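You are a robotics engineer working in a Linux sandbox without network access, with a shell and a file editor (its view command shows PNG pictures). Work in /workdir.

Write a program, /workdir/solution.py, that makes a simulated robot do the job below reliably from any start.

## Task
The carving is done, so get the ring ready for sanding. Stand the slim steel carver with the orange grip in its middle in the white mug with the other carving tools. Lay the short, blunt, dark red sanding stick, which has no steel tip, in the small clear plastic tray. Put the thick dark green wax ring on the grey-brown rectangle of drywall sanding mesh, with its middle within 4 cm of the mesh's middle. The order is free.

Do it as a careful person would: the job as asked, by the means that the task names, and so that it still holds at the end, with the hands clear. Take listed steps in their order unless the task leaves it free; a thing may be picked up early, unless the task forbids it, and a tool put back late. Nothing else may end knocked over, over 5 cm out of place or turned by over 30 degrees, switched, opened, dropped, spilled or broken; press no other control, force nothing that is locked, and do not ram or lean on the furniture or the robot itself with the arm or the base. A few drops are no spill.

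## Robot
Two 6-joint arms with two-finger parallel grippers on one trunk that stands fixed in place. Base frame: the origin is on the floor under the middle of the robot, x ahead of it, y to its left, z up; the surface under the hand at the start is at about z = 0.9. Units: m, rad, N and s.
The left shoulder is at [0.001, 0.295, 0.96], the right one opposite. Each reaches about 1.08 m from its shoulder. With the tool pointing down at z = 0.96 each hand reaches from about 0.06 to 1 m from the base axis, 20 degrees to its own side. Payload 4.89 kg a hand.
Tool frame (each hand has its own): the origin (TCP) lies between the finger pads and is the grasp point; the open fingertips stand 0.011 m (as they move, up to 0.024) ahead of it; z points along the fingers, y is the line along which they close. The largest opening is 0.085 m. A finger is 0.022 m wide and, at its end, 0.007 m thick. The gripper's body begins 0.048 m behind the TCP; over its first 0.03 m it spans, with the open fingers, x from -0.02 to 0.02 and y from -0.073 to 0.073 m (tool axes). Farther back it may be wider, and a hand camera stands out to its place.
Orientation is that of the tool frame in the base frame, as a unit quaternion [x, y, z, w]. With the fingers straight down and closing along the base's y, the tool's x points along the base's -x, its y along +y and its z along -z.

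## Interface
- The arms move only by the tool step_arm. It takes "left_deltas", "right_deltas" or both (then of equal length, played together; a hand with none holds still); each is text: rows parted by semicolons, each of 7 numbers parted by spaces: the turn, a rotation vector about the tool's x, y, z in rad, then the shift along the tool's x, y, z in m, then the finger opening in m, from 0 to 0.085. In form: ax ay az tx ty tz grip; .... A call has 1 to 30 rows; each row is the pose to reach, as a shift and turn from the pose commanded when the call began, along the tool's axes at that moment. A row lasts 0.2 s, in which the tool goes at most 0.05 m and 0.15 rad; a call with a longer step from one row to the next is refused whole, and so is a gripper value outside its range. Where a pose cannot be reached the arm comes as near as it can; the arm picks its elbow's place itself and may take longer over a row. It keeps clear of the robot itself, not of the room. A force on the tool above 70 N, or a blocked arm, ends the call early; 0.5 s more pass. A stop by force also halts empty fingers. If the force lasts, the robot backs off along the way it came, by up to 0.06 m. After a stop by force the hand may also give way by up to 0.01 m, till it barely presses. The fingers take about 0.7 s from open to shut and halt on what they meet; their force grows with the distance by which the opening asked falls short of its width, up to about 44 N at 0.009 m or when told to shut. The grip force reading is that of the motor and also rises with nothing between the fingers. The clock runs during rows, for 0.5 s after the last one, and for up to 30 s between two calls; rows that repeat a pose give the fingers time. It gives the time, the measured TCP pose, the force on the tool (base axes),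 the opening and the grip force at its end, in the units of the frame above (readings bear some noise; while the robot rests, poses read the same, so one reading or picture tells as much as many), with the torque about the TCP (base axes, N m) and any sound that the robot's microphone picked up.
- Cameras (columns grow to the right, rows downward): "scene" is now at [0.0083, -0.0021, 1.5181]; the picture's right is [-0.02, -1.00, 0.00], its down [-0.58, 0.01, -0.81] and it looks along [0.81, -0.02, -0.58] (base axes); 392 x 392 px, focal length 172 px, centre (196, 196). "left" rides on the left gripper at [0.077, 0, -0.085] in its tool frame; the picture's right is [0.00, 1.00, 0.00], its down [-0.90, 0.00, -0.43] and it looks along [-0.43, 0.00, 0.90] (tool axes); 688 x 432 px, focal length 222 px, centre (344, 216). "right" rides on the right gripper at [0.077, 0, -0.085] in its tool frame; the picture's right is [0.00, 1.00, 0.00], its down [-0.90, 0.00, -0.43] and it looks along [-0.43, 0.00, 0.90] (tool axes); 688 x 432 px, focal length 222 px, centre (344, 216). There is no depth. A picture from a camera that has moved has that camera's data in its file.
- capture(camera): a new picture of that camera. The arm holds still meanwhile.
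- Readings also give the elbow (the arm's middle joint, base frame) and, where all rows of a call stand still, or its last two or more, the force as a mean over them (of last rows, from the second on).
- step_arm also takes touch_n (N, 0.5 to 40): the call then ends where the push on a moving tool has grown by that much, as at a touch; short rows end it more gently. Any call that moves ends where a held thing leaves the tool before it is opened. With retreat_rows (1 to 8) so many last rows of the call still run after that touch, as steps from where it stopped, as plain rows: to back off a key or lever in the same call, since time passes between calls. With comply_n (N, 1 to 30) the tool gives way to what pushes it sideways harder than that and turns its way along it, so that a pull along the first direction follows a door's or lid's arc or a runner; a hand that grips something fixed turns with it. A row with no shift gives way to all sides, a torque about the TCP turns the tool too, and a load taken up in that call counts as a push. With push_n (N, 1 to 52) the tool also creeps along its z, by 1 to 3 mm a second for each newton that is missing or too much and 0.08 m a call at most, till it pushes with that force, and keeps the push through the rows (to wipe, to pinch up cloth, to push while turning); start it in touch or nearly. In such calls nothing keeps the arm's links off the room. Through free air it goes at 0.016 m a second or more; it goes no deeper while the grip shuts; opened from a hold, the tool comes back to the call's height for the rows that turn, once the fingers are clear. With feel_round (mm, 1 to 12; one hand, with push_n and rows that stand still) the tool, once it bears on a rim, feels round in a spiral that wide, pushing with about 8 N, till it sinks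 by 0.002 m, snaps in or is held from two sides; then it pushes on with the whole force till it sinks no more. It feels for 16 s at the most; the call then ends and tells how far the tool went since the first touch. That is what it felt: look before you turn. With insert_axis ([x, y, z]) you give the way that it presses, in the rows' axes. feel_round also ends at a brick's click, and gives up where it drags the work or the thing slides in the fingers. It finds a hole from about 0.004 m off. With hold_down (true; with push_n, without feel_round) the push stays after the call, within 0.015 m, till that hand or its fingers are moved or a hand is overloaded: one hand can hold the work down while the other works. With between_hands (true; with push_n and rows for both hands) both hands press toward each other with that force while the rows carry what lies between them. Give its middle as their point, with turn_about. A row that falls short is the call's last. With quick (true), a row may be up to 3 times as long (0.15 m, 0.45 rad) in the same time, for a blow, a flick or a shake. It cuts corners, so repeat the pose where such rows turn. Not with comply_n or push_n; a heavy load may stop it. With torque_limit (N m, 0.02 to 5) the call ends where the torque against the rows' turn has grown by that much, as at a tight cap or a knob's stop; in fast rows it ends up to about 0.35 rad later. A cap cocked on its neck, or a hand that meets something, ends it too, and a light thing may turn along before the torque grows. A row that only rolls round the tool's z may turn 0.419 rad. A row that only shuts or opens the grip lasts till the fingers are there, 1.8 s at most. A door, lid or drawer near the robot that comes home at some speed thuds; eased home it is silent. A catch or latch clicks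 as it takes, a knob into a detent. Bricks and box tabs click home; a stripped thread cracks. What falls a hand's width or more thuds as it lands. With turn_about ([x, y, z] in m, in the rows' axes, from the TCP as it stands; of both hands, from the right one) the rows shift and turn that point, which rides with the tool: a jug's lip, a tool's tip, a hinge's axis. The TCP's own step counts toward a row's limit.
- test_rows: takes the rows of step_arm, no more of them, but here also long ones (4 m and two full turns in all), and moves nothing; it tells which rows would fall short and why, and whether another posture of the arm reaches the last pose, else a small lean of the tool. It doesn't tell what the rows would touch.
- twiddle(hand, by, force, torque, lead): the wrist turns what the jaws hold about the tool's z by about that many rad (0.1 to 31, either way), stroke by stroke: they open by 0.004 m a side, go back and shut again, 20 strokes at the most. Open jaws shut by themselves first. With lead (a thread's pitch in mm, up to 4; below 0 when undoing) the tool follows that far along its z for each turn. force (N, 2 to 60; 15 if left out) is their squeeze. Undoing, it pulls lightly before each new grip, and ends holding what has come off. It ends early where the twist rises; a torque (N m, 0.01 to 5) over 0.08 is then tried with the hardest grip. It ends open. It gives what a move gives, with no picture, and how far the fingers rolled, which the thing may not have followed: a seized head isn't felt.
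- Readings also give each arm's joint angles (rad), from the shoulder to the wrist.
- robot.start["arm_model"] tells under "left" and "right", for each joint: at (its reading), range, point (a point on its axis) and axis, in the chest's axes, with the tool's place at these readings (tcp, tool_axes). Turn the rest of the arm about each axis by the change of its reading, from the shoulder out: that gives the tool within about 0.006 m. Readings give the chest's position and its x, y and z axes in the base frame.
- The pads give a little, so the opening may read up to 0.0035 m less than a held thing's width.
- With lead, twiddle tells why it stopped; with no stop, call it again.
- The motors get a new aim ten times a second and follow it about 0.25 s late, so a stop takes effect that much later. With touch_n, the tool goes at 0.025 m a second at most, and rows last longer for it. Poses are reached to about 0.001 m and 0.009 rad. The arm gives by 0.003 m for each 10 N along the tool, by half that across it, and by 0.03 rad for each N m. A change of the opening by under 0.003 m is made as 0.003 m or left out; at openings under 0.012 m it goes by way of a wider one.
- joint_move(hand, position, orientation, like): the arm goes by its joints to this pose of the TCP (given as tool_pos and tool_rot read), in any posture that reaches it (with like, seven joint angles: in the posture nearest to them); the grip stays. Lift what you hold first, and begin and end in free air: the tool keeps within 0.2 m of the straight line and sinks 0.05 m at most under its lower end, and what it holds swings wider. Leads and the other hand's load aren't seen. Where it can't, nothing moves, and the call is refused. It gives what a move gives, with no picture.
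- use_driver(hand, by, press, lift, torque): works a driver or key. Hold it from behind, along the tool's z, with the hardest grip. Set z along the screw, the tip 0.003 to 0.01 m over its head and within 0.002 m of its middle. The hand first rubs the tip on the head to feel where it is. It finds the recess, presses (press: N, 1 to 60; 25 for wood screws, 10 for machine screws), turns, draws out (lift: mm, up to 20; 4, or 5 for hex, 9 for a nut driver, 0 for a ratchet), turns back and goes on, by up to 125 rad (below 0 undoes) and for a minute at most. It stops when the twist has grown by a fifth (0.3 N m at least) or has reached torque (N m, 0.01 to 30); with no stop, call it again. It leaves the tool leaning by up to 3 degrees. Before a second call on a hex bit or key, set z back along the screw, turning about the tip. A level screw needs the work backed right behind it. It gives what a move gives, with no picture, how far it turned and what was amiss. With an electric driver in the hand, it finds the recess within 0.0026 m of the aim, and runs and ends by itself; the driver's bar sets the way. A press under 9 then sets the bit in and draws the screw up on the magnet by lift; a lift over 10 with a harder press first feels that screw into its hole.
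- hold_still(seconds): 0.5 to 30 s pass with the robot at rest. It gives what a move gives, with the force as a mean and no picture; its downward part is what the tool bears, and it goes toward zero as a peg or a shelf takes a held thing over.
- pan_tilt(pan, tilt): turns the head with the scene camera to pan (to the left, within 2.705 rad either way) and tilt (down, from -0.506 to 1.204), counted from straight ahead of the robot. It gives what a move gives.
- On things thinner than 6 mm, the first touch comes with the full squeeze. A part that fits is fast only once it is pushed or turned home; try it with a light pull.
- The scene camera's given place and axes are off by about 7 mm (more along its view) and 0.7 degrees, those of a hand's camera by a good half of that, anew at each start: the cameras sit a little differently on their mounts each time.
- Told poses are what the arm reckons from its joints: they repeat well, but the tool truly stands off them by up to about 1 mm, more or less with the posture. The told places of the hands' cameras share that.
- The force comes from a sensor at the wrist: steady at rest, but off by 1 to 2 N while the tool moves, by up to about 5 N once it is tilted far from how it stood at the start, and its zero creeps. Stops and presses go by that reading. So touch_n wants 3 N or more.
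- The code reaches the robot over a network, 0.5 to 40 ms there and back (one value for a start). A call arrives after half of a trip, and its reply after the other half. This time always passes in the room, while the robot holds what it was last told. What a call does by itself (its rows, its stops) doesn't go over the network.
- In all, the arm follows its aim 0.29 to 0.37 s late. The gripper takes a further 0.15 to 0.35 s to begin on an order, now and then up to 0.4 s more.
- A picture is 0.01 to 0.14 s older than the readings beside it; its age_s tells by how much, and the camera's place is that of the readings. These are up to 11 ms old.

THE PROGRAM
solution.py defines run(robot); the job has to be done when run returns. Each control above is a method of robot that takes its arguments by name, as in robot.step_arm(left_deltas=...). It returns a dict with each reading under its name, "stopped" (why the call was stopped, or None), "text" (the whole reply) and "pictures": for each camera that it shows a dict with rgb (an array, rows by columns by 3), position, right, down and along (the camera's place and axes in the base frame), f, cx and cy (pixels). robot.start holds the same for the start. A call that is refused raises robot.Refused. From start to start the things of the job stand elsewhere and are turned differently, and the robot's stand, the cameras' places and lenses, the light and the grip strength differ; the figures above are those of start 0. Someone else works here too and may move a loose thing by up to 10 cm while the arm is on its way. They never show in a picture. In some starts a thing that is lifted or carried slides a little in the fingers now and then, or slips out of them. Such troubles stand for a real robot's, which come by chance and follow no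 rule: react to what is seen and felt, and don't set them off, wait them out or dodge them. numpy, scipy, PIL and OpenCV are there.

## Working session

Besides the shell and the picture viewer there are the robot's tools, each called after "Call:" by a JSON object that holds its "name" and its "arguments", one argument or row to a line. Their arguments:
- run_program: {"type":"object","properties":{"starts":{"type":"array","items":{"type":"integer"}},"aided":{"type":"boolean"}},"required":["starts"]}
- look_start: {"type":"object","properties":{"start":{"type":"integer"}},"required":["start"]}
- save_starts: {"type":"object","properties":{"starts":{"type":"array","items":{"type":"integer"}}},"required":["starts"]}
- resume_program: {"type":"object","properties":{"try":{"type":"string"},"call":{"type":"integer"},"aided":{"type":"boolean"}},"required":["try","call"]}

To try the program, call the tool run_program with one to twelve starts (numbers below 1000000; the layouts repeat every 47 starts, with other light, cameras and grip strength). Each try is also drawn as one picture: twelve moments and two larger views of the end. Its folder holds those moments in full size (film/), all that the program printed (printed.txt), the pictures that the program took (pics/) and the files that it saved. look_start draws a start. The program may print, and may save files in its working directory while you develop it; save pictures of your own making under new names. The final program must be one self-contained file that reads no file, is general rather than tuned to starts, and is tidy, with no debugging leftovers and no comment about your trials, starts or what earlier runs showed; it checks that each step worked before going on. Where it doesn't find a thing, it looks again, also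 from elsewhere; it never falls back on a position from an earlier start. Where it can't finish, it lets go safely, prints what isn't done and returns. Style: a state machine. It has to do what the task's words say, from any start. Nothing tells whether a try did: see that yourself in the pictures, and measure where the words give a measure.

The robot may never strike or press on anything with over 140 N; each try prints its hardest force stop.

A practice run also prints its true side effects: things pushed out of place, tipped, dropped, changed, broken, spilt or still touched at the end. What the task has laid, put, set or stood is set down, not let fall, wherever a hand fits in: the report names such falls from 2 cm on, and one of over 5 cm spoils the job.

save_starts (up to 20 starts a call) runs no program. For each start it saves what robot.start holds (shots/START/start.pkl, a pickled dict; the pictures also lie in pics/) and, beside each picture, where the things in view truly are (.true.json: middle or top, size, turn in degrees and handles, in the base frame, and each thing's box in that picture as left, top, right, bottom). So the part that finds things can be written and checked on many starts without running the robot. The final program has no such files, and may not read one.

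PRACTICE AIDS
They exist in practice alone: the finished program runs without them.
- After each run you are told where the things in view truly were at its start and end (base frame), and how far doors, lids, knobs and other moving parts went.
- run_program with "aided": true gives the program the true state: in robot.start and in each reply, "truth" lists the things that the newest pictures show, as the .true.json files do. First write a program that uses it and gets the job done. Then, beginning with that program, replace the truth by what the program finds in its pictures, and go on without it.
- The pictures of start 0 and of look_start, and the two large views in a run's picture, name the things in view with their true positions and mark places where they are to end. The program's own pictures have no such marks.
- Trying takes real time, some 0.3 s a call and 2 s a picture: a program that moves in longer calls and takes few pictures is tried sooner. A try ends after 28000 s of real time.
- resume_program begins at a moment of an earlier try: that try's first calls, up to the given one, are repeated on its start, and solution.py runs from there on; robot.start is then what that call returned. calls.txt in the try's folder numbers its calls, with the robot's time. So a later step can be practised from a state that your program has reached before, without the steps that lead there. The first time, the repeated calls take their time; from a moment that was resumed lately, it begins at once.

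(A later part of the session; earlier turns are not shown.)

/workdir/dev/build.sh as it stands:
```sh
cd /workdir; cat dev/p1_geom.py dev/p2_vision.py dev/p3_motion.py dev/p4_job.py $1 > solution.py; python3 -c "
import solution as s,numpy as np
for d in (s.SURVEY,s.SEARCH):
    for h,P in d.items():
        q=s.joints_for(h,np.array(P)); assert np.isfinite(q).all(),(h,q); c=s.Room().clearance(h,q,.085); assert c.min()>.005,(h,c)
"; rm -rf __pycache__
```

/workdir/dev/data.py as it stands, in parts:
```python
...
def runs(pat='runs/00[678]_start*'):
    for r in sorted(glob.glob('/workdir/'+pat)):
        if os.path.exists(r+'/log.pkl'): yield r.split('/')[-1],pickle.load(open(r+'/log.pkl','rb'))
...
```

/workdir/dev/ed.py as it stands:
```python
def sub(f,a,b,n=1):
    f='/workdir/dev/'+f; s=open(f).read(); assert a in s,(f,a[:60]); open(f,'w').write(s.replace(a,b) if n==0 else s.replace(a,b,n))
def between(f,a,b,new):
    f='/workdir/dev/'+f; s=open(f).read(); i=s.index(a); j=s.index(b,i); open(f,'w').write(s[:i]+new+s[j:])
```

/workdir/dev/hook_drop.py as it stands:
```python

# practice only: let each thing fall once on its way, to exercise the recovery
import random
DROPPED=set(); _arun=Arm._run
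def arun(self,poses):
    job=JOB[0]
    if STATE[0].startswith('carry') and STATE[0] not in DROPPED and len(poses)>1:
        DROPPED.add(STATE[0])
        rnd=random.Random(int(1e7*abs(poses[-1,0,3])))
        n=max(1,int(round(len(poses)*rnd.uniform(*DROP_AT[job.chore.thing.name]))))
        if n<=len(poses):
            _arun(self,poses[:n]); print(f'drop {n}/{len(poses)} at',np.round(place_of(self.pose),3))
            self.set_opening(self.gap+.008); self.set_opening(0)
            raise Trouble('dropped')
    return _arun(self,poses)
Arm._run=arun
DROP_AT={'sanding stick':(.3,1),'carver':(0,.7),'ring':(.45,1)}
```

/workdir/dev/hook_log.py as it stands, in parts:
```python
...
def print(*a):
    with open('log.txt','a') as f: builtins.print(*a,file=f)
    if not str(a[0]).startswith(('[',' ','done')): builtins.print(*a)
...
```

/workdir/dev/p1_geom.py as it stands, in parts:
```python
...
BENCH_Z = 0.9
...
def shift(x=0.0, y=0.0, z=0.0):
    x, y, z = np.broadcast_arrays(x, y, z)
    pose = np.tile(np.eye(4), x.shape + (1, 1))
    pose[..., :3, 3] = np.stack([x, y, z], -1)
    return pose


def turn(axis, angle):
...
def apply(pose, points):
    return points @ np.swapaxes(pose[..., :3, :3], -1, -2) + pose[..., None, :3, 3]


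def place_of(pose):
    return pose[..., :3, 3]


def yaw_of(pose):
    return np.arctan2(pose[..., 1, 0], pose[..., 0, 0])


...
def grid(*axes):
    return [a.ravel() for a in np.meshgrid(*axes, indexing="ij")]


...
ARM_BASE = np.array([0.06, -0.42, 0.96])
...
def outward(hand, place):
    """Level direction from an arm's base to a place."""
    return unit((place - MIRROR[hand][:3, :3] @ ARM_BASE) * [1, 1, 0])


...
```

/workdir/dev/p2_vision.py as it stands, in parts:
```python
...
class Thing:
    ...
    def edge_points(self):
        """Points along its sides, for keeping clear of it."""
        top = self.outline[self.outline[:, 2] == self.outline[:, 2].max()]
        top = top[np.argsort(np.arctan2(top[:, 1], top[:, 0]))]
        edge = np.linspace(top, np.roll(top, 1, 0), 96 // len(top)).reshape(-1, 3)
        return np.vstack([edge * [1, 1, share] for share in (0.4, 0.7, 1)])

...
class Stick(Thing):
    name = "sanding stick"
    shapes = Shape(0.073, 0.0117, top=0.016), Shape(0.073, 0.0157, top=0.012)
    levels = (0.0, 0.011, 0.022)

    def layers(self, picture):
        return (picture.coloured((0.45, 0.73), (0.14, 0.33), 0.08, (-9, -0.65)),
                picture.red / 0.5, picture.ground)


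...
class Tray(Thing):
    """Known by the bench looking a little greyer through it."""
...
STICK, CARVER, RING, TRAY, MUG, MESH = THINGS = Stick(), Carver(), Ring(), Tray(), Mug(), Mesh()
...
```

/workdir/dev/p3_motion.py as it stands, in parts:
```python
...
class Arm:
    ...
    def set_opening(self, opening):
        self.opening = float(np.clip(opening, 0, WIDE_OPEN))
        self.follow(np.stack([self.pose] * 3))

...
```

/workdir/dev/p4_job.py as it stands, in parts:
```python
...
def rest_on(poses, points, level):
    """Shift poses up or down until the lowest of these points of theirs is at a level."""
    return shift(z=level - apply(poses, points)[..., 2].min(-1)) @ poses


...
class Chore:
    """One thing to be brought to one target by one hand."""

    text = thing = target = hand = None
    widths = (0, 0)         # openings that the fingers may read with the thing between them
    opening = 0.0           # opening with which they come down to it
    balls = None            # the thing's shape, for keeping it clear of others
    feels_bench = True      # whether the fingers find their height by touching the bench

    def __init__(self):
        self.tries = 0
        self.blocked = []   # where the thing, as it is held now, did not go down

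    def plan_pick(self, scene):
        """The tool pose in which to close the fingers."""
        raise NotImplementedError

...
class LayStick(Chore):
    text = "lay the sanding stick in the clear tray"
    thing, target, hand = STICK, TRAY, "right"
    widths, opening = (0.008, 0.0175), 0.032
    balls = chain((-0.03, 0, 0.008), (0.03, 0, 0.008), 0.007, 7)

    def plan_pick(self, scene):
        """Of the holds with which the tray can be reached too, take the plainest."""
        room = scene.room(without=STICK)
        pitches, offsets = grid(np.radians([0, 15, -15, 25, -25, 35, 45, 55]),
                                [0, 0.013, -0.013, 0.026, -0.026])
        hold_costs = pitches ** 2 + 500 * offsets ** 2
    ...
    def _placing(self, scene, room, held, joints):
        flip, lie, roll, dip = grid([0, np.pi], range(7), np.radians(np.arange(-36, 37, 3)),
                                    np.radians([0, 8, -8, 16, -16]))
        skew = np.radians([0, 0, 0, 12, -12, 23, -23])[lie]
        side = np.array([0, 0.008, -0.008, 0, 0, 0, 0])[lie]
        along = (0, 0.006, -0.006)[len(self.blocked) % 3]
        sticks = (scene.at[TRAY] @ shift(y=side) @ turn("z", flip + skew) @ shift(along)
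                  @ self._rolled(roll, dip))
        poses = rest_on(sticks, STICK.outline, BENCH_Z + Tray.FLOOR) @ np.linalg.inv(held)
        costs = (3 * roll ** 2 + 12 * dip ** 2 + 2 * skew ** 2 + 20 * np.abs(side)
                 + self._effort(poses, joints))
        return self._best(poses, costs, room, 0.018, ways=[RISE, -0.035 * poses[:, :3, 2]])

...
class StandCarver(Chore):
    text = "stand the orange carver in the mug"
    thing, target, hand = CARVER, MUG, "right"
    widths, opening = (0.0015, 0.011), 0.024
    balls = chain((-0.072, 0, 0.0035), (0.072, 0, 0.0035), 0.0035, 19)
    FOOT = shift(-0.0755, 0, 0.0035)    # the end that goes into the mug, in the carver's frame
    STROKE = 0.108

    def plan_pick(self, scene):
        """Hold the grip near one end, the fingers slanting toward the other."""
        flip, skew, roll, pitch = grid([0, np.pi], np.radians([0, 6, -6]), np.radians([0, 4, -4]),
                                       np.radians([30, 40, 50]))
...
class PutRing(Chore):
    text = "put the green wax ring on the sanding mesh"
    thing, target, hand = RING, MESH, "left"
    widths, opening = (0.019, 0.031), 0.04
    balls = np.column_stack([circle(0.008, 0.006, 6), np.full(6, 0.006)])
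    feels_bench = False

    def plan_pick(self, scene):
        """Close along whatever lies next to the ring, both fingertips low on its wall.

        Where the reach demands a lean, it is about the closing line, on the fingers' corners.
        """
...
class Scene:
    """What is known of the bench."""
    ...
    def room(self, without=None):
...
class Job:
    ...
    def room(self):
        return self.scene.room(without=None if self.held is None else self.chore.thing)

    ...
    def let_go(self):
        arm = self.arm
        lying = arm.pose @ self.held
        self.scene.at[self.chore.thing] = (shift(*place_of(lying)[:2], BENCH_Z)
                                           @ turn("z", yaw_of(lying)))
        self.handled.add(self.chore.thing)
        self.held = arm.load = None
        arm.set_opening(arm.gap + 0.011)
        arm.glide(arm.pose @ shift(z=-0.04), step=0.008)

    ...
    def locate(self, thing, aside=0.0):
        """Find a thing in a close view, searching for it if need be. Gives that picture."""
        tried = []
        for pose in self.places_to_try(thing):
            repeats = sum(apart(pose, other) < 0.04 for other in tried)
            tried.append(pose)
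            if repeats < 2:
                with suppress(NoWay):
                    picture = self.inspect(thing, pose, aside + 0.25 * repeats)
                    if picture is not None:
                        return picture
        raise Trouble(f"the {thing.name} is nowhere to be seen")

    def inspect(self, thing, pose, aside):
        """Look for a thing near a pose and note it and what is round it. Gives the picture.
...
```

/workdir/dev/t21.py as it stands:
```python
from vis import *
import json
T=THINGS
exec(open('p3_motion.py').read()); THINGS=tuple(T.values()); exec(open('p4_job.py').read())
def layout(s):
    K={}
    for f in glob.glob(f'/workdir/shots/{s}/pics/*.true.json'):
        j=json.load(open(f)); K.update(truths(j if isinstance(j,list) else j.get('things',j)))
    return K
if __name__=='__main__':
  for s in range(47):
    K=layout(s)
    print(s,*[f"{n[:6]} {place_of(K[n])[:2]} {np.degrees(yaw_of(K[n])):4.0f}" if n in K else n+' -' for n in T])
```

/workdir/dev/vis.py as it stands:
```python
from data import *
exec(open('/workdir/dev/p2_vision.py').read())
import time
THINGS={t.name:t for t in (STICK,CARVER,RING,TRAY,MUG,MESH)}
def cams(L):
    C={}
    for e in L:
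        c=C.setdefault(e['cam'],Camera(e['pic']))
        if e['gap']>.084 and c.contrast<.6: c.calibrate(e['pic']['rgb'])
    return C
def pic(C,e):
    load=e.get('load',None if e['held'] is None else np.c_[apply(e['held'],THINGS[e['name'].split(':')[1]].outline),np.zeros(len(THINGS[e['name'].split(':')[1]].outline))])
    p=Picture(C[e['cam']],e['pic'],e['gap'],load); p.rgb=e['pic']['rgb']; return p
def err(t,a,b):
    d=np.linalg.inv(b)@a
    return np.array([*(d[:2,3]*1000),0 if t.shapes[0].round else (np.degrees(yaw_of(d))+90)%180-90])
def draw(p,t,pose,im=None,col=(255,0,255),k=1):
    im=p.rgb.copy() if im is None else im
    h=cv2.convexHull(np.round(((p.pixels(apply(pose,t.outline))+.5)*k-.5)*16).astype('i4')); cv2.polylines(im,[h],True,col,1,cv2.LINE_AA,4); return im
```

```bash
cd /workdir/dev; export OMP_NUM_THREADS=1; cat > t22.py <<'E'
from t21 import *
rng=np.random.default_rng(0); n=0; t0=time.time()
which=sys.argv[1]
for s in range(47):
    K=layout(s)
    for rep in range(3):
        sc=Scene(); sc.at={T[k]:K[k] for k in T if k in K}
        th=STICK if which!='tray' else TRAY
        for _ in range(100):
            d=rng.uniform(.04,.1); a=rng.uniform(0,6.3)
            if which=='drop':
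                P=shift(*(rng.uniform(.1,.9)*(place_of(K['tray'])-place_of(K['sanding stick']))+[*rng.normal(0,.02,2),0]))@K['sanding stick']@turn('z',a)
            else: P=shift(d*np.cos(a),d*np.sin(a))@sc.at[th]@turn('z',rng.uniform(-.3,.3))
            if sc.room(without=th).tree.query(apply(P,th.edge_points()))[0].min()>.005: break
        sc.at[th]=P; c=LayStick(); n+=1
        if c.plan_pick(sc) is None:
            c.hand='left'; ok=c.plan_pick(sc) is not None
            o=outward('right',place_of(P))
            print(s,place_of(P)[:2],'r',round(np.linalg.norm((place_of(P)-ARM_BASE)[:2]),3),'off radial',round(np.degrees(np.arccos(abs(o@P[:3,0])))),'gap',round(sc.room(without=th).tree.query(apply(P,th.edge_points()))[0].min(),3),'left',ok,flush=True)
print(which,n,time.time()-t0)
E
(timeout 550 python3 t22.py move > /tmp/m1.txt; timeout 200 python3 t22.py drop > /tmp/m3.txt) & timeout 550 python3 t22.py tray > /tmp/m2.txt; wait; cat /tmp/m1.txt /tmp/m2.txt /tmp/m3.txt
```

```text
9 [ 1.07 -0.12] r 1.057 off radial 67 gap 0.199 left False
move 141 126.5266273021698
8 [ 1.11 -0.21] r 1.075 off radial 33 gap 0.195 left False
14 [ 1.13 -0.27] r 1.083 off radial 27 gap 0.145 left False
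14 [ 1.14 -0.24] r 1.097 off radial 22 gap 0.164 left False
16 [ 1.09 -0.13] r 1.07 off radial 76 gap 0.2 left False
24 [ 1.14 -0.21] r 1.098 off radial 28 gap 0.189 left False
39 [ 1.11 -0.25] r 1.069 off radial 71 gap 0.117 left False
40 [ 1.08 -0.14] r 1.059 off radial 54 gap 0.163 left False
tray 141 158.2622721195221
39 [ 1.03 -0.12] r 1.01 off radial 84 gap 0.026 left False
drop 141 100.87190175056458
```

```bash
cd /workdir/dev; export OMP_NUM_THREADS=1; cp p4_job.py old/p4_job_ctx3.py; python3 - <<'E'
from ed import *
between('p4_job.py','''        flip, lie, roll, dip = grid([0, np.pi], range(7)''','''        skew = np.radians([0, 0, 0, 12''','''        """At the end of the reach, a steep lean may keep the stick a little over the floor."""
        flip, lie, roll, dip, short = grid([0, np.pi], range(7), np.radians(np.arange(-48, 49, 3)),
                                           np.radians([0, 8, -8, 16, -16]), [0, 0.012])
''')
sub('p4_job.py','''rest_on(sticks, STICK.outline, BENCH_Z + Tray.FLOOR) @ np.linalg.inv(held)''','''rest_on(sticks, STICK.outline, BENCH_Z + Tray.FLOOR + short) @ np.linalg.inv(held)''')
sub('p4_job.py','''20 * np.abs(side)
                 + self._effort''','''20 * np.abs(side) + 400 * short
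                 + self._effort''')
sub('p4_job.py','''self.inspect(thing, pose, aside + 0.25 * repeats)''','''self.inspect(thing, pose, (aside, 0 if aside else 0.25)[repeats])''')
E
timeout 570 python3 t22.py tray
```

```text
14 [ 1.13 -0.27] r 1.083 off radial 27 gap 0.145 left False
14 [ 1.14 -0.24] r 1.097 off radial 22 gap 0.164 left False
16 [ 1.09 -0.13] r 1.07 off radial 76 gap 0.2 left False
24 [ 1.14 -0.21] r 1.098 off radial 28 gap 0.189 left False
39 [ 1.11 -0.25] r 1.069 off radial 71 gap 0.117 left False
40 [ 1.08 -0.14] r 1.059 off radial 54 gap 0.163 left False
tray 141 252.5373706817627
```

```bash
cd /workdir/dev; export OMP_NUM_THREADS=1; python3 audit.py '013_start107'; head -40 ../runs/013_start107/log.txt; cat show.py
```

```text
013_start107 stick [27. 35.] top0.916 carver [0.905, 1.055] r30 ring 1 err[2.3, 0.6, 1.3, 1.3, 1.3, 1.9] 
    su5 pr2 ap1 ch3 pr4 ap1 ca1 ch3 pr2 ap1 pr3 ap1 ca1 ch1 su3 pr3 ap4 pr3 ap1 ca1 ch1 re3 
    tray@17 moved 35 
    carver@23 moved 16 
    ring@39 moved 450 
    drop 5/11 at [ 0.938 -0.22   0.969] 
    carry: dropped 
    check: the sanding stick is not in its place 
    drop 4/23 at [ 0.582 -0.474  0.989] 
    carry: dropped 
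    drop 9/13 at [ 0.813 -0.12   0.97 ] 
    carry: dropped
[24s cpu6.4 pic5] survey:sanding stick p=[ 0.828 -0.334  1.088] z=[-0.02 -0.04 -1.  ] gap=0.0850
[29s cpu0.7 pic7] prepare:sanding stick p=[ 0.892 -0.157  1.021] z=[ 0.14  0.01 -0.99] gap=0.0850
[39s cpu0.7 pic8] approach:sanding stick p=[ 0.966 -0.179  0.987] z=[ 0.13  0.43 -0.89] gap=0.0506
   feel True short [0.0003 0.0005 0.005 ] tip 0.9 roll 10 q [0.4  1.49] 
[50s cpu0.0 pic8] take:sanding stick p=[ 0.97  -0.177  0.966] z=[ 0.12  0.43 -0.89] gap=0.0122
drop 5/11 at [ 0.938 -0.22   0.969]
[56s cpu0.1 pic8] carry:sanding stick p=[ 0.938 -0.22   0.969] z=[ 0.26  0.28 -0.92] gap=0.0000
carry: dropped
[60s cpu0.0 pic8] recover:sanding stick p=[ 0.928 -0.232  1.005] z=[ 0.26  0.28 -0.92] gap=0.0109
check: the sanding stick is not in its place
[74s cpu1.9 pic11] check:sanding stick p=[ 0.845 -0.184  1.004] z=[ 0.18 -0.31 -0.93] gap=0.0850
[83s cpu1.4 pic15] prepare:sanding stick p=[ 0.846 -0.134  0.977] z=[ 0.28 -0.57 -0.77] gap=0.0850
[88s cpu0.5 pic16] approach:sanding stick p=[ 0.937 -0.206  0.996] z=[ 0.1   0.1  -0.99] gap=0.0506
   feel False short [ 0.0001  0.0004 -0.0001] tip 0.9149 roll -5 q [ 0.51 -1.28] 
[98s cpu0.0 pic16] take:sanding stick p=[ 0.937 -0.207  0.976] z=[ 0.1   0.1  -0.99] gap=0.0163
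[101s cpu0.2 pic17] carry:sanding stick p=[ 0.902 -0.268  0.969] z=[ 0.42  0.04 -0.91] gap=0.0163
   feel True short [-0.0001  0.0001  0.0048] tip 0.9043 roll 0 q [ 1.27 -0.1 ] 
[109s cpu0.0 pic17] set_down:sanding stick p=[ 0.882 -0.272  0.966] z=[ 0.46  0.06 -0.89] gap=0.0262
[118s cpu1.2 pic20] check:sanding stick p=[ 0.832 -0.246  1.029] z=[ 0.17  0.16 -0.97] gap=0.0850
[126s cpu0.5 pic22] prepare:carver p=[ 0.587 -0.491  1.024] z=[-0.22 -0.13 -0.97] gap=0.0850
[129s cpu0.1 pic23] approach:carver p=[ 0.579 -0.488  0.981] z=[-0.49 -0.42 -0.77] gap=0.0506
   feel True short [ 0.0003 -0.      0.0072] tip 0.9002 roll 0 q [ 1.6  -0.73] 
[139s cpu0.0 pic23] take:carver p=[ 0.578 -0.488  0.962] z=[-0.49 -0.41 -0.77] gap=0.0070
drop 4/23 at [ 0.582 -0.474  0.989]
[147s cpu2.8 pic23] carry:carver p=[ 0.582 -0.474  0.989] z=[-0.42 -0.47 -0.78] gap=0.0000
carry: dropped
[151s cpu0.0 pic23] recover:carver p=[ 0.598 -0.455  1.02 ] z=[-0.42 -0.47 -0.78] gap=0.0109
[164s cpu0.7 pic26] prepare:carver p=[ 0.572 -0.525  1.024] z=[-0.04  0.26 -0.97] gap=0.0848
[168s cpu0.1 pic27] approach:carver p=[ 0.541 -0.505  0.981] z=[ 0.57  0.29 -0.77] gap=0.0499
   feel True short [0.0001 0.0004 0.0065] tip 0.9001 roll 0 q [2.44 1.96] 
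[179s cpu0.0 pic27] take:carver p=[ 0.541 -0.503  0.962] z=[ 0.57  0.29 -0.77] gap=0.0077
[187s cpu3.1 pic28] carry:carver p=[ 0.797 -0.413  1.142] z=[ 0.19 -0.66 -0.73] gap=0.0070
   feel False short [ 0.      0.0001 -0.0001] tip 0.9941 roll 1 q [1.34 1.31] 
[201s cpu0.0 pic28] set_down:carver p=[ 0.79  -0.372  1.048] z=[ 0.19 -0.66 -0.73] gap=0.0182
[204s cpu0.2 pic29] check:carver p=[ 0.774 -0.465  1.088] z=[ 0.02  0.05 -1.  ] gap=0.0850
[222s cpu2.2 pic32] survey:ring p=[ 0.6   -0.1    1.101] z=[ 0.05  0.   -1.  ] gap=0.0850
[233s cpu0.7 pic35] prepare:ring p=[0.948 0.399 0.969] z=[ 0.24 -0.4  -0.88] gap=0.0850
[245s cpu2.6 pic39] approach:ring p=[0.962 0.306 0.977] z=[ 0.07 -0.69 -0.72] gap=0.0506
   feel False short [-0.0003 -0.0004 -0.0001] tip 0.8979 roll 0 q [0.54 1.43] 
[258s cpu0.2 pic39] take:ring p=[1.001 0.12  0.967] z=[ 0.28 -0.69 -0.67] gap=0.0262
"""show.py thing R run_start:idx... : crops round a thing's believed pose with outlines"""
from vis import *
t=[v for k,v in THINGS.items() if sys.argv[1] in k][0]; ims=[]
for a in sys.argv[3:]:
    r,ks=a.split(':'); n,s=r.split('_'); r,L=next(runs(f'runs/{int(n):03d}_start{s}')); C=cams(L)
    for k in map(int,ks.split(',')):
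        e=L[k]; p=pic(C,e); at=L[min(k+1,len(L)-1)]['at']; im=draw(p,t,at[t.name])
        if e['held'] is not None: im=draw(p,THINGS[e['name'].split(':')[1]],p.tool@e['held'],im,(0,255,255))
        ims.append(crop(im,p.pixels(apply(at[t.name],t.outline)).mean(0),int(sys.argv[2]),260))
        print(a[:6],k,e['name'],np.round(place_of(at[t.name])*1000,1),round(float(np.degrees(yaw_of(at[t.name])))),round(float(np.degrees(at[t.name][2,0]))))
mont(ims,min(6,len(ims)),1)
```

```bash
cd /workdir/dev; export OMP_NUM_THREADS=1; python3 show.py stick 90 13_107:13,14,15,16; python3 - <<'E'
from vis import *
r,L=next(runs('runs/013_start107'))
for k in (13,15,16,17,18,19):
    for t in L[k]['truth']:
        if t['name'] in('clear box','sanding stick') and t.get('centre',t.get('top'))[2]>.85: print(k,L[k]['name'],t['name'],t.get('centre',t.get('top')),t['yaw'],t.get('foot_top_z'))
    print('   believed tray',np.round(place_of(L[k]['at']['tray'])*1000),np.degrees(yaw_of(L[k]['at']['tray'])))
E
```

```text
13_107 13 prepare:sanding stick [ 940.  -206.9  900. ] 78 0
13_107 14 prepare:sanding stick [ 938.3 -207.7  913.1] 76 -18
13_107 15 approach:sanding stick [ 938.  -207.9  913.1] 76 -18
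13_107 16 carry:sanding stick [ 909.  -268.2  900. ] 7 0
13 prepare:sanding stick sanding stick [0.939, -0.207, 0.919] 109.0 [0.9, 0.938]
13 prepare:sanding stick clear box [0.909, -0.269, 0.904] -161.0 None
   believed tray [ 909. -268.  900.] 18.757121238527876
15 approach:sanding stick sanding stick [0.939, -0.207, 0.919] 109.0 [0.9, 0.938]
15 approach:sanding stick clear box [0.909, -0.269, 0.904] -161.0 None
   believed tray [ 909. -268.  900.] 18.757121238527876
16 carry:sanding stick sanding stick [0.909, -0.268, 0.947] -36.0 [0.94, 0.955]
16 carry:sanding stick clear box [0.909, -0.269, 0.904] -161.0 None
   believed tray [ 909. -268.  900.] 18.757121238527876
17 check:sanding stick sanding stick [0.872, -0.262, 0.91] -115.0 [0.904, 0.916]
17 check:sanding stick clear box [0.875, -0.259, 0.904] -145.0 None
   believed tray [ 909. -268.  900.] 18.757121238527876
18 check:sanding stick sanding stick [0.872, -0.262, 0.91] -115.0 [0.904, 0.916]
18 check:sanding stick clear box [0.875, -0.259, 0.904] -145.0 None
   believed tray [ 909. -268.  900.] 18.757121238527876
19 check:sanding stick sanding stick [0.872, -0.262, 0.91] -115.0 [0.904, 0.916]
19 check:sanding stick clear box [0.875, -0.259, 0.904] -145.0 None
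   believed tray [ 875. -258.  900.] 34.88879435173378
```

View /workdir/dev/a.png

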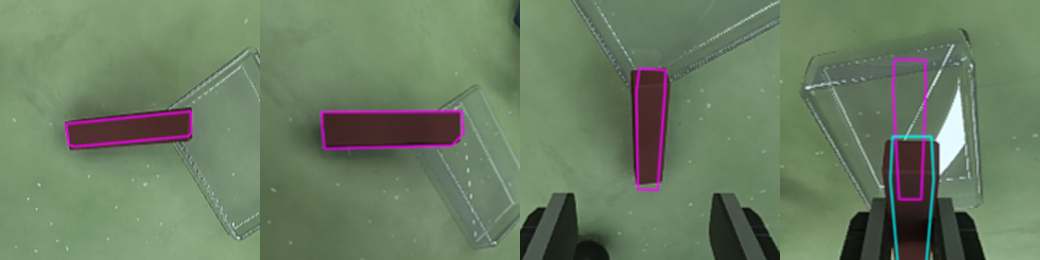

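```bash
cd /workdir/dev; export OMP_NUM_THREADS=1; cp old/p4_job_ctx3.py p4_job.py; python3 - <<'E'
from ed import *
f='p4_job.py'
sub(f,'''self.inspect(thing, pose, aside + 0.25 * repeats)''','''self.inspect(thing, pose, (aside, 0 if aside else 0.25)[repeats])''')
sub(f,'''    opening = 0.0           # opening with which they come down to it
''','''    opening = 0.0           # opening with which they come down to it
    parting = 0.0           # opening with which they leave it
''')
sub(f,'''widths, opening = (0.008, 0.0175), 0.032''','''widths, opening, parting = (0.008, 0.0175), 0.032, 0.0228''')
sub(f,'''widths, opening = (0.0015, 0.011), 0.024''','''widths, opening, parting = (0.0015, 0.011), 0.024, 0.018''')
sub(f,'''widths, opening = (0.019, 0.031), 0.04''','''widths, opening, parting = (0.019, 0.031), 0.04, 0.037''')
sub(f,'''arm.set_opening(arm.gap + 0.011)''','''arm.set_opening(max(self.chore.parting, arm.gap + 0.006))''')
E
cd ..; sh dev/build.sh "dev/hook_log.py dev/hook_drop.py"
```

```text
(no output)
```

Call:
{"name": "run_program", "arguments": {
  "starts": [107,130,131,132],
  "aided": true
}}

```text
start 107: the program ran to its end; ended at 375 s after 180 calls; force stops 1, the hardest at 70 N; side effects: none; picture: runs/014_start107/film.png
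truly, at the start (base frame, m): spoon carver middle [0.557, -0.506, 0.904], turned -140.0 degrees; mug top [0.792, -0.396, 0.906], turned -135.0 degrees; sanding stick middle [0.974, -0.17, 0.908], turned 5.0 degrees; clear box top [0.909, -0.269, 0.904], turned -161.0 degrees; wax ring blank middle [0.961, 0.299, 0.902], turned -115.0 degrees; drywall sanding screen middle [0.728, -0.233, 0.9], its own corners [[0.757, -0.134, 0.9], [0.632, -0.269, 0.9], [0.7, -0.332, 0.9], [0.825, -0.198, 0.9]], 100% lying open; flat wax file middle [0.584, -0.611, 0.906], turned -133.0 degrees
truly, at the end (base frame, m): spoon carver middle [0.792, -0.365, 0.98], turned 29.0 degrees; mug top [0.792, -0.396, 0.906], turned -135.0 degrees; sanding stick middle [0.907, -0.265, 0.91], turned -58.0 degrees; clear box top [0.908, -0.265, 0.904], turned -159.0 degrees; wax ring blank middle [0.728, -0.233, 0.907], turned -147.0 degrees; drywall sanding screen middle [0.728, -0.233, 0.9], its own corners [[0.757, -0.134, 0.9], [0.632, -0.269, 0.9], [0.7, -0.332, 0.9], [0.825, -0.198, 0.9]], 100% lying open; flat wax file middle [0.584, -0.611, 0.906], turned -133.0 degrees; wax ring blank middle [0.69, -0.513, 0.904], turned -135.0 degrees; round file middle [0.617, -0.634, 0.906], turned -134.0 degrees; wax carver middle [0.782, -0.411, 0.972], turned -126.0 degrees; wax ring blank middle [0.718, -0.555, 0.906], turned -135.0 degrees; wax carver middle [0.777, -0.389, 0.973], turned -117.0 degrees; wax stock drawer middle [0.511, -0.6, 0.777], slid to 0.0 (shut 0.0, open 0.34); tool mug middle [0.779, -0.409, 0.948], turned -135.0 degrees; bench brush middle [0.64, -0.668, 0.909], turned -135.0 degrees; wax carver middle [0.806, -0.402, 0.972], turned -114.0 degrees
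truly, parts that move: vice screw turns from 0 (shut) to 3060 (open) degrees: 0 at the start, 0 to 0 on the way, 0 at the end; top stack drawer slides from 0 (shut) to 340 (open) mm: 0 at the start, 0 to 0 on the way, 0 at the end; vice jaw slides from 0 (shut) to 34 (open) mm: 0 at the start, 0 to 0 on the way, 0 at the end; ball bur turns from 0 (shut) to 360 (open) degrees: 0 at the start, 0 to 0 on the way, 0 at the end; pencil drawer slides from 0 (shut) to 280 (open) mm: 0 at the start, 0 to 0 on the way, 0 at the end; tweezer leg turns from 0 (shut) to 5 (open) degrees: -0 at the start, -0 to -0 on the way, -0 at the end; wax stock drawer slides from 0 (shut) to 340 (open) mm: 0 at the start, 0 to 0 on the way, 0 at the end; micromotor dial turns from 0 (shut) to 180 (open) degrees: 0 at the start, 0 to 0 on the way, 0 at the end
drop 9/11 at [ 0.92  -0.254  0.97 ]
carry: dropped
check: the sanding stick is not in its place
take: the sanding stick is not in the fingers
check: the sanding stick is not in its place
drop 1/17 at [ 0.593 -0.476  0.975]
carry: dropped
drop 8/13 at [ 0.834 -0.094  0.969]
carry: dropped

start 130: the program ran to its end; ended at 364 s after 192 calls; force stops 0; side effects: none; picture: runs/014_start130/film.png
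truly, at the start (base frame, m): spoon carver middle [0.654, -0.041, 0.904], turned 39.0 degrees; mug top [0.792, -0.254, 0.906], turned -135.0 degrees; sanding stick middle [0.875, 0.061, 0.908], turned 126.0 degrees; clear box top [0.916, -0.119, 0.904], turned 77.0 degrees; wax ring blank middle [0.961, 0.441, 0.902], turned -115.0 degrees; drywall sanding screen middle [0.728, -0.092, 0.9], its own corners [[0.757, 0.007, 0.9], [0.632, -0.127, 0.9], [0.7, -0.191, 0.9], [0.825, -0.056, 0.9]], 100% lying open; wax carver middle [0.777, -0.248, 0.972], turned -116.0 degrees; wax carver middle [0.782, -0.27, 0.972], turned -121.0 degrees; flat wax file middle [0.584, -0.469, 0.906], turned -133.0 degrees; wax ring blank middle [0.69, -0.371, 0.904], turned -135.0 degrees
truly, at the end (base frame, m): spoon carver middle [0.805, -0.133, 0.904], turned 10.0 degrees; mug top [0.792, -0.254, 0.906], turned -135.0 degrees; sanding stick middle [0.918, -0.12, 0.912], turned -14.0 degrees; clear box top [0.919, -0.119, 0.904], turned 77.0 degrees; wax ring blank middle [0.728, -0.093, 0.907], turned -143.0 degrees; drywall sanding screen middle [0.728, -0.092, 0.9], its own corners [[0.757, 0.007, 0.9], [0.632, -0.127, 0.9], [0.7, -0.191, 0.9], [0.825, -0.056, 0.9]], 100% lying open; flat wax file middle [0.584, -0.469, 0.906], turned -133.0 degrees; wax tablet middle [0.467, -0.608, 0.906], turned -127.0 degrees; round file middle [0.617, -0.493, 0.906], turned -134.0 degrees; bench brush middle [0.64, -0.527, 0.909], turned -135.0 degrees; wax ring blank middle [0.69, -0.371, 0.904], turned -135.0 degrees; wax stock drawer middle [0.511, -0.459, 0.777], slid to 0.0 (shut 0.0, open 0.34); wax ring blank middle [0.718, -0.414, 0.906], turned -135.0 degrees; scale power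 button middle [0.372, -0.707, 0.919], slid to -0.0 (shut 0.0, open 0.002); wax pen middle [0.656, -0.617, 0.92], turned -135.0 degrees; wax pen rest middle [0.645, -0.628, 0.911], turned -135.0 degrees
truly, parts that move: wax stock drawer slides from 0 (shut) to 340 (open) mm: 0 at the start, 0 to 0 on the way, 0 at the end; scale power button slides from 0 (shut) to 2 (open) mm: -0 at the start, -0 to -0 on the way, -0 at the end; micromotor dial turns from 0 (shut) to 180 (open) degrees: 0 at the start, 0 to 0 on the way, 0 at the end; ball bur turns from 0 (shut) to 360 (open) degrees: 0 at the start, 0 to 0 on the way, 0 at the end; vice screw turns from 0 (shut) to 3060 (open) degrees: 0 at the start, 0 to 0 on the way, 0 at the end; vice jaw slides from 0 (shut) to 34 (open) mm: 0 at the start, 0 to 0 on the way, 0 at the end; top stack drawer slides from 0 (shut) to 340 (open) mm: 0 at the start, 0 to 0 on the way, 0 at the end; pencil drawer slides from 0 (shut) to 280 (open) mm: 0 at the start, 0 to 0 on the way, 0 at the end
drop 5/8 at [ 0.899 -0.057  0.965]
carry: dropped
check: the sanding stick is not in its place
drop 13/18 at [ 0.749 -0.126  1.076]
carry: dropped
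approach: there is no safe way to take the carver
approach: there is no safe way to take the carver
approach: there is no safe way to take the carver
approach: there is no safe way to take the carver
approach: there is no safe way to take the carver
approach: there is no safe way to take the carver
approach: there is no safe way to take the carver
approach: there is no safe way to take the carver
approach: there is no safe way to take the carver
drop 7/13 at [0.848 0.067 0.97 ]
carry: dropped
NOT done: stand the orange carver in the mug

start 131: the program ran to its end; ended at 396 s after 191 calls; force stops 0; side effects: none; picture: runs/014_start131/film.png
truly, at the start (base frame, m): spoon carver middle [0.506, -0.407, 0.904], turned -165.0 degrees; mug top [0.721, -0.325, 0.906], turned -135.0 degrees; sanding stick middle [0.593, -0.093, 0.908], turned 93.0 degrees; clear box top [0.957, -0.189, 0.904], turned -1.0 degrees; wax ring blank middle [0.891, 0.37, 0.902], turned -115.0 degrees; drywall sanding screen middle [0.658, -0.163, 0.9], its own corners [[0.686, -0.063, 0.9], [0.561, -0.198, 0.9], [0.629, -0.262, 0.9], [0.754, -0.127, 0.9]], 100% lying open; wax carver middle [0.712, -0.341, 0.972], turned -121.0 degrees; wax ring blank middle [0.619, -0.442, 0.904], turned -135.0 degrees; flat wax file middle [0.514, -0.54, 0.906], turned -133.0 degrees; wax carver middle [0.706, -0.319, 0.972], turned -116.0 degrees; wax carver middle [0.736, -0.332, 0.972], turned -115.0 degrees; wax ring blank middle [0.647, -0.484, 0.906], turned -135.0 degrees; wax carver middle [0.731, -0.311, 0.973], turned -117.0 degrees; round file middle [0.546, -0.564, 0.906], turned -134.0 degrees; tool mug middle [0.708, -0.338, 0.948], turned -135.0 degrees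; bench brush middle [0.569, -0.597, 0.909], turned -135.0 degrees
truly, at the end (base frame, m): spoon carver middle [0.519, -0.318, 0.904], turned -176.0 degrees; mug top [0.721, -0.325, 0.906], turned -135.0 degrees; sanding stick middle [0.956, -0.188, 0.912], turned -91.0 degrees; clear box top [0.957, -0.189, 0.904], turned -1.0 degrees; wax ring blank middle [0.657, -0.164, 0.907], turned -130.0 degrees; drywall sanding screen middle [0.658, -0.163, 0.9], its own corners [[0.686, -0.063, 0.9], [0.561, -0.198, 0.9], [0.629, -0.262, 0.9], [0.754, -0.127, 0.9]], 100% lying open; flat wax file middle [0.514, -0.54, 0.906], turned -133.0 degrees; round file middle [0.546, -0.564, 0.906], turned -134.0 degrees; wax ring blank middle [0.619, -0.442, 0.904], turned -135.0 degrees; wax ring blank middle [0.647, -0.484, 0.906], turned -135.0 degrees; bench brush middle [0.569, -0.597, 0.909], turned -135.0 degrees; wax carver middle [0.712, -0.341, 0.972], turned -121.0 degrees; wax carver middle [0.706, -0.319, 0.972], turned -116.0 degrees; wax tablet middle [0.396, -0.679, 0.906], turned -127.0 degrees; tool mug middle [0.708, -0.338, 0.948], turned -135.0 degrees; wax carver middle [0.736, -0.332, 0.972], turned -115.0 degrees
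truly, parts that move: vice screw turns from 0 (shut) to 3060 (open) degrees: 0 at the start, 0 to 0 on the way, 0 at the end; vice jaw slides from 0 (shut) to 34 (open) mm: 0 at the start, 0 to 0 on the way, 0 at the end; ball bur turns from 0 (shut) to 360 (open) degrees: 0 at the start, 0 to 0 on the way, 0 at the end; micromotor dial turns from 0 (shut) to 180 (open) degrees: 0 at the start, 0 to 0 on the way, 0 at the end; ball bur turns from 0 (shut) to 360 (open) degrees: 0 at the start, 0 to 0 on the way, 0 at the end; top stack drawer slides from 0 (shut) to 340 (open) mm: 0 at the start, 0 to 0 on the way, 0 at the end; second stack drawer slides from 0 (shut) to 340 (open) mm: 0 at the start, 0 to 0 on the way, 0 at the end; small right drawer slides from 0 (shut) to 220 (open) mm: 0 at the start, 0 to 0 on the way, 0 at the end
drop 13/26 at [ 0.78  -0.103  0.965]
carry: dropped
drop 6/22 at [ 0.531 -0.299  1.002]
carry: dropped
approach: there is no safe way to take the carver
approach: there is no safe way to take the carver
approach: there is no safe way to take the carver
carry: there is no safe way to the mug
approach: there is no safe way to take the carver
approach: there is no safe way to take the carver
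approach: there is no safe way to take the carver
approach: there is no safe way to take the carver
approach: there is no safe way to take the carver
drop 7/13 at [0.782 0.    0.968]
carry: dropped
NOT done: stand the orange carver in the mug

start 132: the program ran to its end; ended at 290 s after 154 calls; force stops 0; side effects: none; picture: runs/014_start132/film.png
truly, at the start (base frame, m): spoon carver middle [0.361, -0.439, 0.904], turned -141.0 degrees; mug top [0.757, -0.29, 0.906], turned -135.0 degrees; sanding stick middle [0.788, -0.01, 0.908], turned -83.0 degrees; clear box top [0.848, -0.148, 0.904], turned 106.0 degrees; wax ring blank middle [0.926, 0.405, 0.902], turned -115.0 degrees; drywall sanding screen middle [0.693, -0.127, 0.9], its own corners [[0.722, -0.028, 0.9], [0.596, -0.163, 0.9], [0.664, -0.226, 0.9], [0.79, -0.092, 0.9]], 100% lying open; wax carver middle [0.747, -0.306, 0.972], turned -121.0 degrees; wax carver middle [0.771, -0.296, 0.972], turned -115.0 degrees; wax carver middle [0.767, -0.276, 0.973], turned -117.0 degrees; tool mug middle [0.743, -0.303, 0.948], turned -135.0 degrees; wax ring blank middle [0.654, -0.406, 0.904], turned -135.0 degrees; flat wax file middle [0.549, -0.505, 0.906], turned -133.0 degrees; wax ring blank middle [0.682, -0.449, 0.906], turned -135.0 degrees; round file middle [0.582, -0.528, 0.906], turned -134.0 degrees
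truly, at the end (base frame, m): spoon carver middle [0.782, -0.306, 0.98], turned -160.0 degrees; mug top [0.757, -0.29, 0.906], turned -135.0 degrees; sanding stick middle [0.848, -0.149, 0.91], turned 31.0 degrees; clear box top [0.848, -0.148, 0.904], turned 106.0 degrees; wax ring blank middle [0.693, -0.127, 0.907], turned -142.0 degrees; drywall sanding screen middle [0.693, -0.127, 0.9], its own corners [[0.722, -0.028, 0.9], [0.596, -0.163, 0.9], [0.664, -0.226, 0.9], [0.79, -0.092, 0.9]], 100% lying open; flat wax file middle [0.549, -0.505, 0.906], turned -133.0 degrees; round file middle [0.582, -0.528, 0.906], turned -134.0 degrees; wax ring blank middle [0.654, -0.406, 0.904], turned -135.0 degrees; wax tablet middle [0.431, -0.643, 0.906], turned -127.0 degrees; bench brush middle [0.605, -0.562, 0.909], turned -135.0 degrees; wax ring blank middle [0.682, -0.449, 0.906], turned -135.0 degrees; wax stock drawer middle [0.475, -0.494, 0.777], slid to 0.0 (shut 0.0, open 0.34); wax carver middle [0.747, -0.306, 0.972], turned -121.0 degrees; wax pen middle [0.621, -0.652, 0.92], turned -135.0 degrees; wax carver middle [0.742, -0.283, 0.972], turned -116.0 degrees
truly, parts that move: vice screw turns from 0 (shut) to 3060 (open) degrees: 0 at the start, 0 to 0 on the way, 0 at the end; vice jaw slides from 0 (shut) to 34 (open) mm: 0 at the start, 0 to 0 on the way, 0 at the end; ball bur turns from 0 (shut) to 360 (open) degrees: 0 at the start, 0 to 0 on the way, 0 at the end; top stack drawer slides from 0 (shut) to 340 (open) mm: 0 at the start, 0 to 0 on the way, 0 at the end; small right drawer slides from 0 (shut) to 220 (open) mm: 0 at the start, 0 to 0 on the way, 0 at the end; wax stock drawer slides from 0 (shut) to 340 (open) mm: 0 at the start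, 0 to 0 on the way, 0 at the end; scale power button slides from 0 (shut) to 2 (open) mm: -0 at the start, -0 to -0 on the way, -0 at the end; thumb screw turns from 0 (shut) to 360 (open) degrees: 0 at the start, 0 to 0 on the way, 0 at the end
drop 10/12 at [ 0.827 -0.1    0.965]
carry: dropped
check: the sanding stick is not in its place
drop 1/17 at [ 0.41  -0.406  0.975]
carry: dropped
drop 7/13 at [0.818 0.038 0.97 ]
carry: dropped
```

```bash
cd /workdir/dev; export OMP_NUM_THREADS=1; head -32 ../runs/014_start107/log.txt; echo; grep -n carver ../runs/014_start130/log.txt | head -14; echo; grep -n "carver\|mug" ../runs/014_start131/log.txt | head -26; cat t19.py
```

```text
[24s cpu6.6 pic5] survey:sanding stick p=[ 0.828 -0.334  1.088] z=[-0.02 -0.04 -1.  ] gap=0.0850
[30s cpu0.6 pic7] prepare:sanding stick p=[ 0.891 -0.156  1.021] z=[ 0.14  0.01 -0.99] gap=0.0850
[40s cpu0.8 pic8] approach:sanding stick p=[ 0.966 -0.179  0.987] z=[ 0.13  0.44 -0.89] gap=0.0499
   feel True short [-0.0001  0.0003  0.0049] tip 0.9 roll 10 q [0.4  1.49] 
[51s cpu0.0 pic8] take:sanding stick p=[ 0.97  -0.177  0.966] z=[ 0.12  0.43 -0.89] gap=0.0122
drop 9/11 at [ 0.92  -0.254  0.97 ]
[57s cpu0.1 pic8] carry:sanding stick p=[ 0.92  -0.254  0.97 ] z=[ 0.36  0.15 -0.92] gap=0.0000
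carry: dropped
[61s cpu0.0 pic8] recover:sanding stick p=[ 0.906 -0.26   1.007] z=[ 0.36  0.15 -0.92] gap=0.0227
check: the sanding stick is not in its place
[73s cpu1.3 pic10] check:sanding stick p=[ 0.879 -0.248  1.032] z=[ 0.12  0.13 -0.98] gap=0.0850
[80s cpu1.0 pic13] prepare:sanding stick p=[ 0.843 -0.164  0.98 ] z=[ 0.25 -0.59 -0.77] gap=0.0850
[91s cpu1.3 pic14] approach:sanding stick p=[ 0.922 -0.264  1.   ] z=[ 0.06  0.3  -0.95] gap=0.0506
   feel False short [-0.0002 -0.0001 -0.0002] tip 0.9161 roll -9 q [0.68 2.23] 
[97s cpu0.0 pic14] take:sanding stick p=[ 0.921 -0.263  0.949] z=[ 0.06  0.3  -0.95] gap=0.0000
take: the sanding stick is not in the fingers
[102s cpu0.0 pic14] recover:sanding stick p=[ 0.919 -0.276  0.984] z=[ 0.06  0.3  -0.95] gap=0.0227
check: the sanding stick is not in its place
[115s cpu1.6 pic17] check:sanding stick p=[ 0.855 -0.218  1.027] z=[ 0.13 -0.02 -0.99] gap=0.0850
[122s cpu1.1 pic20] prepare:sanding stick p=[ 0.86  -0.192  1.032] z=[ 0.13 -0.06 -0.99] gap=0.0850
[133s cpu1.3 pic21] approach:sanding stick p=[ 0.914 -0.261  0.999] z=[ 0.25  0.42 -0.87] gap=0.0506
   feel False short [ 0.0002  0.0002 -0.0004] tip 0.9151 roll -7 q [1.04 2.3 ] 
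[143s cpu0.0 pic21] take:sanding stick p=[ 0.913 -0.26   0.979] z=[ 0.24  0.42 -0.87] gap=0.0163
[145s cpu0.1 pic22] carry:sanding stick p=[ 0.905 -0.265  0.974] z=[ 0.24  0.1  -0.97] gap=0.0163
   feel True short [ 0.0001 -0.0001  0.0056] tip 0.9102 roll 0 q [1.03 2.78] 
[153s cpu0.0 pic22] set_down:sanding stick p=[ 0.893 -0.269  0.976] z=[ 0.24  0.1  -0.97] gap=0.0230
[165s cpu1.3 pic24] check:sanding stick p=[ 0.865 -0.251  1.029] z=[ 0.17  0.17 -0.97] gap=0.0848
[172s cpu0.5 pic26] prepare:carver p=[ 0.59  -0.502  1.025] z=[-0.24 -0.05 -0.97] gap=0.0848
[175s cpu0.1 pic27] approach:carver p=[ 0.578 -0.488  0.98 ] z=[-0.49 -0.42 -0.76] gap=0.0499
   feel True short [0.0003 0.0005 0.0072] tip 0.9001 roll 0 q [ 1.59 -0.74] 
[186s cpu0.0 pic27] take:carver p=[ 0.578 -0.488  0.962] z=[-0.49 -0.42 -0.76] gap=0.0070
drop 1/17 at [ 0.593 -0.476  0.975]

20:[114s cpu0.9 pic22] prepare:carver p=[ 0.686 -0.049  1.025] z=[-0.26  0.04 -0.96] gap=0.0850
21:[117s cpu0.1 pic23] approach:carver p=[ 0.67  -0.027  0.981] z=[-0.39 -0.31 -0.87] gap=0.0500
23:[128s cpu0.0 pic23] take:carver p=[ 0.671 -0.027  0.963] z=[-0.39 -0.32 -0.86] gap=0.0072
26:[139s cpu3.8 pic23] carry:carver p=[ 0.749 -0.126  1.076] z=[ 0.31 -0.62 -0.72] gap=0.0000
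28:[142s cpu0.0 pic23] recover:carver p=[ 0.736 -0.101  1.104] z=[ 0.31 -0.62 -0.72] gap=0.0180
29:[161s cpu1.6 pic27] prepare:carver p=[ 0.784 -0.06   1.037] z=[ 0.12 -0.06 -0.99] gap=0.0850
30:[161s cpu0.0 pic27] approach:carver p=[ 0.784 -0.06   1.037] z=[ 0.12 -0.06 -0.99] gap=0.0850
31:approach: there is no safe way to take the carver
32:[161s cpu0.0 pic27] recover:carver p=[ 0.784 -0.06   1.037] z=[ 0.12 -0.06 -0.99] gap=0.0850
33:[170s cpu0.6 pic30] prepare:carver p=[ 0.792 -0.102  1.024] z=[ 0.12 -0.29 -0.95] gap=0.0850
34:[170s cpu0.0 pic30] approach:carver p=[ 0.792 -0.102  1.024] z=[ 0.12 -0.29 -0.95] gap=0.0850
35:approach: there is no safe way to take the carver
36:[170s cpu0.0 pic30] recover:carver p=[ 0.792 -0.102  1.024] z=[ 0.12 -0.29 -0.95] gap=0.0850
37:[184s cpu0.9 pic33] prepare:carver p=[ 0.751 -0.033  1.005] z=[ 0.23 -0.33 -0.92] gap=0.0850

18:[118s cpu0.5 pic20] prepare:carver p=[ 0.537 -0.419  1.025] z=[-0.24  0.09 -0.97] gap=0.0850
19:[120s cpu0.1 pic21] approach:carver p=[ 0.529 -0.402  0.981] z=[-0.48 -0.13 -0.87] gap=0.0504
21:[131s cpu0.0 pic21] take:carver p=[ 0.529 -0.401  0.963] z=[-0.49 -0.14 -0.86] gap=0.0072
23:[141s cpu4.7 pic21] carry:carver p=[ 0.531 -0.299  1.002] z=[-0.31 -0.36 -0.88] gap=0.0000
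25:[145s cpu0.0 pic21] recover:carver p=[ 0.544 -0.285  1.037] z=[-0.31 -0.36 -0.88] gap=0.0180
26:[158s cpu0.7 pic24] prepare:carver p=[ 0.538 -0.349  1.024] z=[-0.13  0.22 -0.97] gap=0.0850
27:[158s cpu0.0 pic24] approach:carver p=[ 0.538 -0.349  1.024] z=[-0.13  0.22 -0.97] gap=0.0850
28:approach: there is no safe way to take the carver
29:[158s cpu0.0 pic24] recover:carver p=[ 0.538 -0.349  1.024] z=[-0.13  0.22 -0.97] gap=0.0850
30:[168s cpu0.7 pic27] prepare:carver p=[ 0.529 -0.27   1.019] z=[-0.06 -0.42 -0.91] gap=0.0850
31:[168s cpu0.0 pic27] approach:carver p=[ 0.529 -0.27   1.019] z=[-0.06 -0.42 -0.91] gap=0.0850
32:approach: there is no safe way to take the carver
33:[168s cpu0.0 pic27] recover:carver p=[ 0.529 -0.27   1.019] z=[-0.06 -0.42 -0.91] gap=0.0850
34:[183s cpu0.7 pic30] prepare:carver p=[ 0.541 -0.294  1.025] z=[-0.16 -0.21 -0.96] gap=0.0850
35:[183s cpu0.0 pic30] approach:carver p=[ 0.541 -0.294  1.025] z=[-0.16 -0.21 -0.96] gap=0.0850
36:approach: there is no safe way to take the carver
37:[183s cpu0.0 pic30] recover:carver p=[ 0.541 -0.294  1.025] z=[-0.16 -0.21 -0.96] gap=0.0850
38:[196s cpu0.6 pic33] prepare:carver p=[ 0.538 -0.348  1.024] z=[-0.12  0.23 -0.97] gap=0.0850
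39:[202s cpu0.1 pic34] approach:carver p=[ 0.497 -0.318  0.981] z=[ 0.5  -0.03 -0.86] gap=0.0504
41:[212s cpu0.0 pic34] take:carver p=[ 0.497 -0.318  0.964] z=[ 0.5  -0.03 -0.87] gap=0.0076
42:[212s cpu3.5 pic34] carry:carver p=[ 0.497 -0.318  0.964] z=[ 0.5  -0.03 -0.87] gap=0.0076
43:carry: there is no safe way to the mug
45:[224s cpu0.0 pic34] recover:carver p=[ 0.478 -0.317  0.963] z=[ 0.5  -0.03 -0.87] gap=0.0184
46:[236s cpu0.7 pic37] prepare:carver p=[ 0.521 -0.278  1.022] z=[ 0.01 -0.36 -0.93] gap=0.0850
47:[236s cpu0.1 pic37] approach:carver p=[ 0.521 -0.278  1.022] z=[ 0.01 -0.36 -0.93] gap=0.0850
48:approach: there is no safe way to take the carver
from vis import *
TH=THINGS; ims=[]
for pat in sys.argv[1:]:
    r,L=next(runs('runs/'+pat)); C=cams(L); c=Clutter()
    for k,e in enumerate(L):
        if e['name']=='carry:ring': break
        if e['name'][:2] in('su','pr','ch'): c.carve(pic(C,e),{TH[n]:T for n,T in L[max(k+1,5)]['at'].items()})
    h=c.solid.sum(-1); im=np.repeat((255-h*15).astype('u1')[...,None],3,-1)
    ix=lambda P:(np.round((P[...,0]-.1)/.004).astype(int),np.round((P[...,1]+.9)/.004).astype(int))
    im[ix(c.bare_spots())]=(150,255,150); im[ix(c.points)]=(255,200,0); im[ix(c.points[c.points[:,2]>.925])]=(255,0,0); im[ix(apply(e['at']['ring'],RING.outline))]=(0,0,255)
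    ims.append(im[::-1,::-1].copy())
mont(ims,2,1.8)
```

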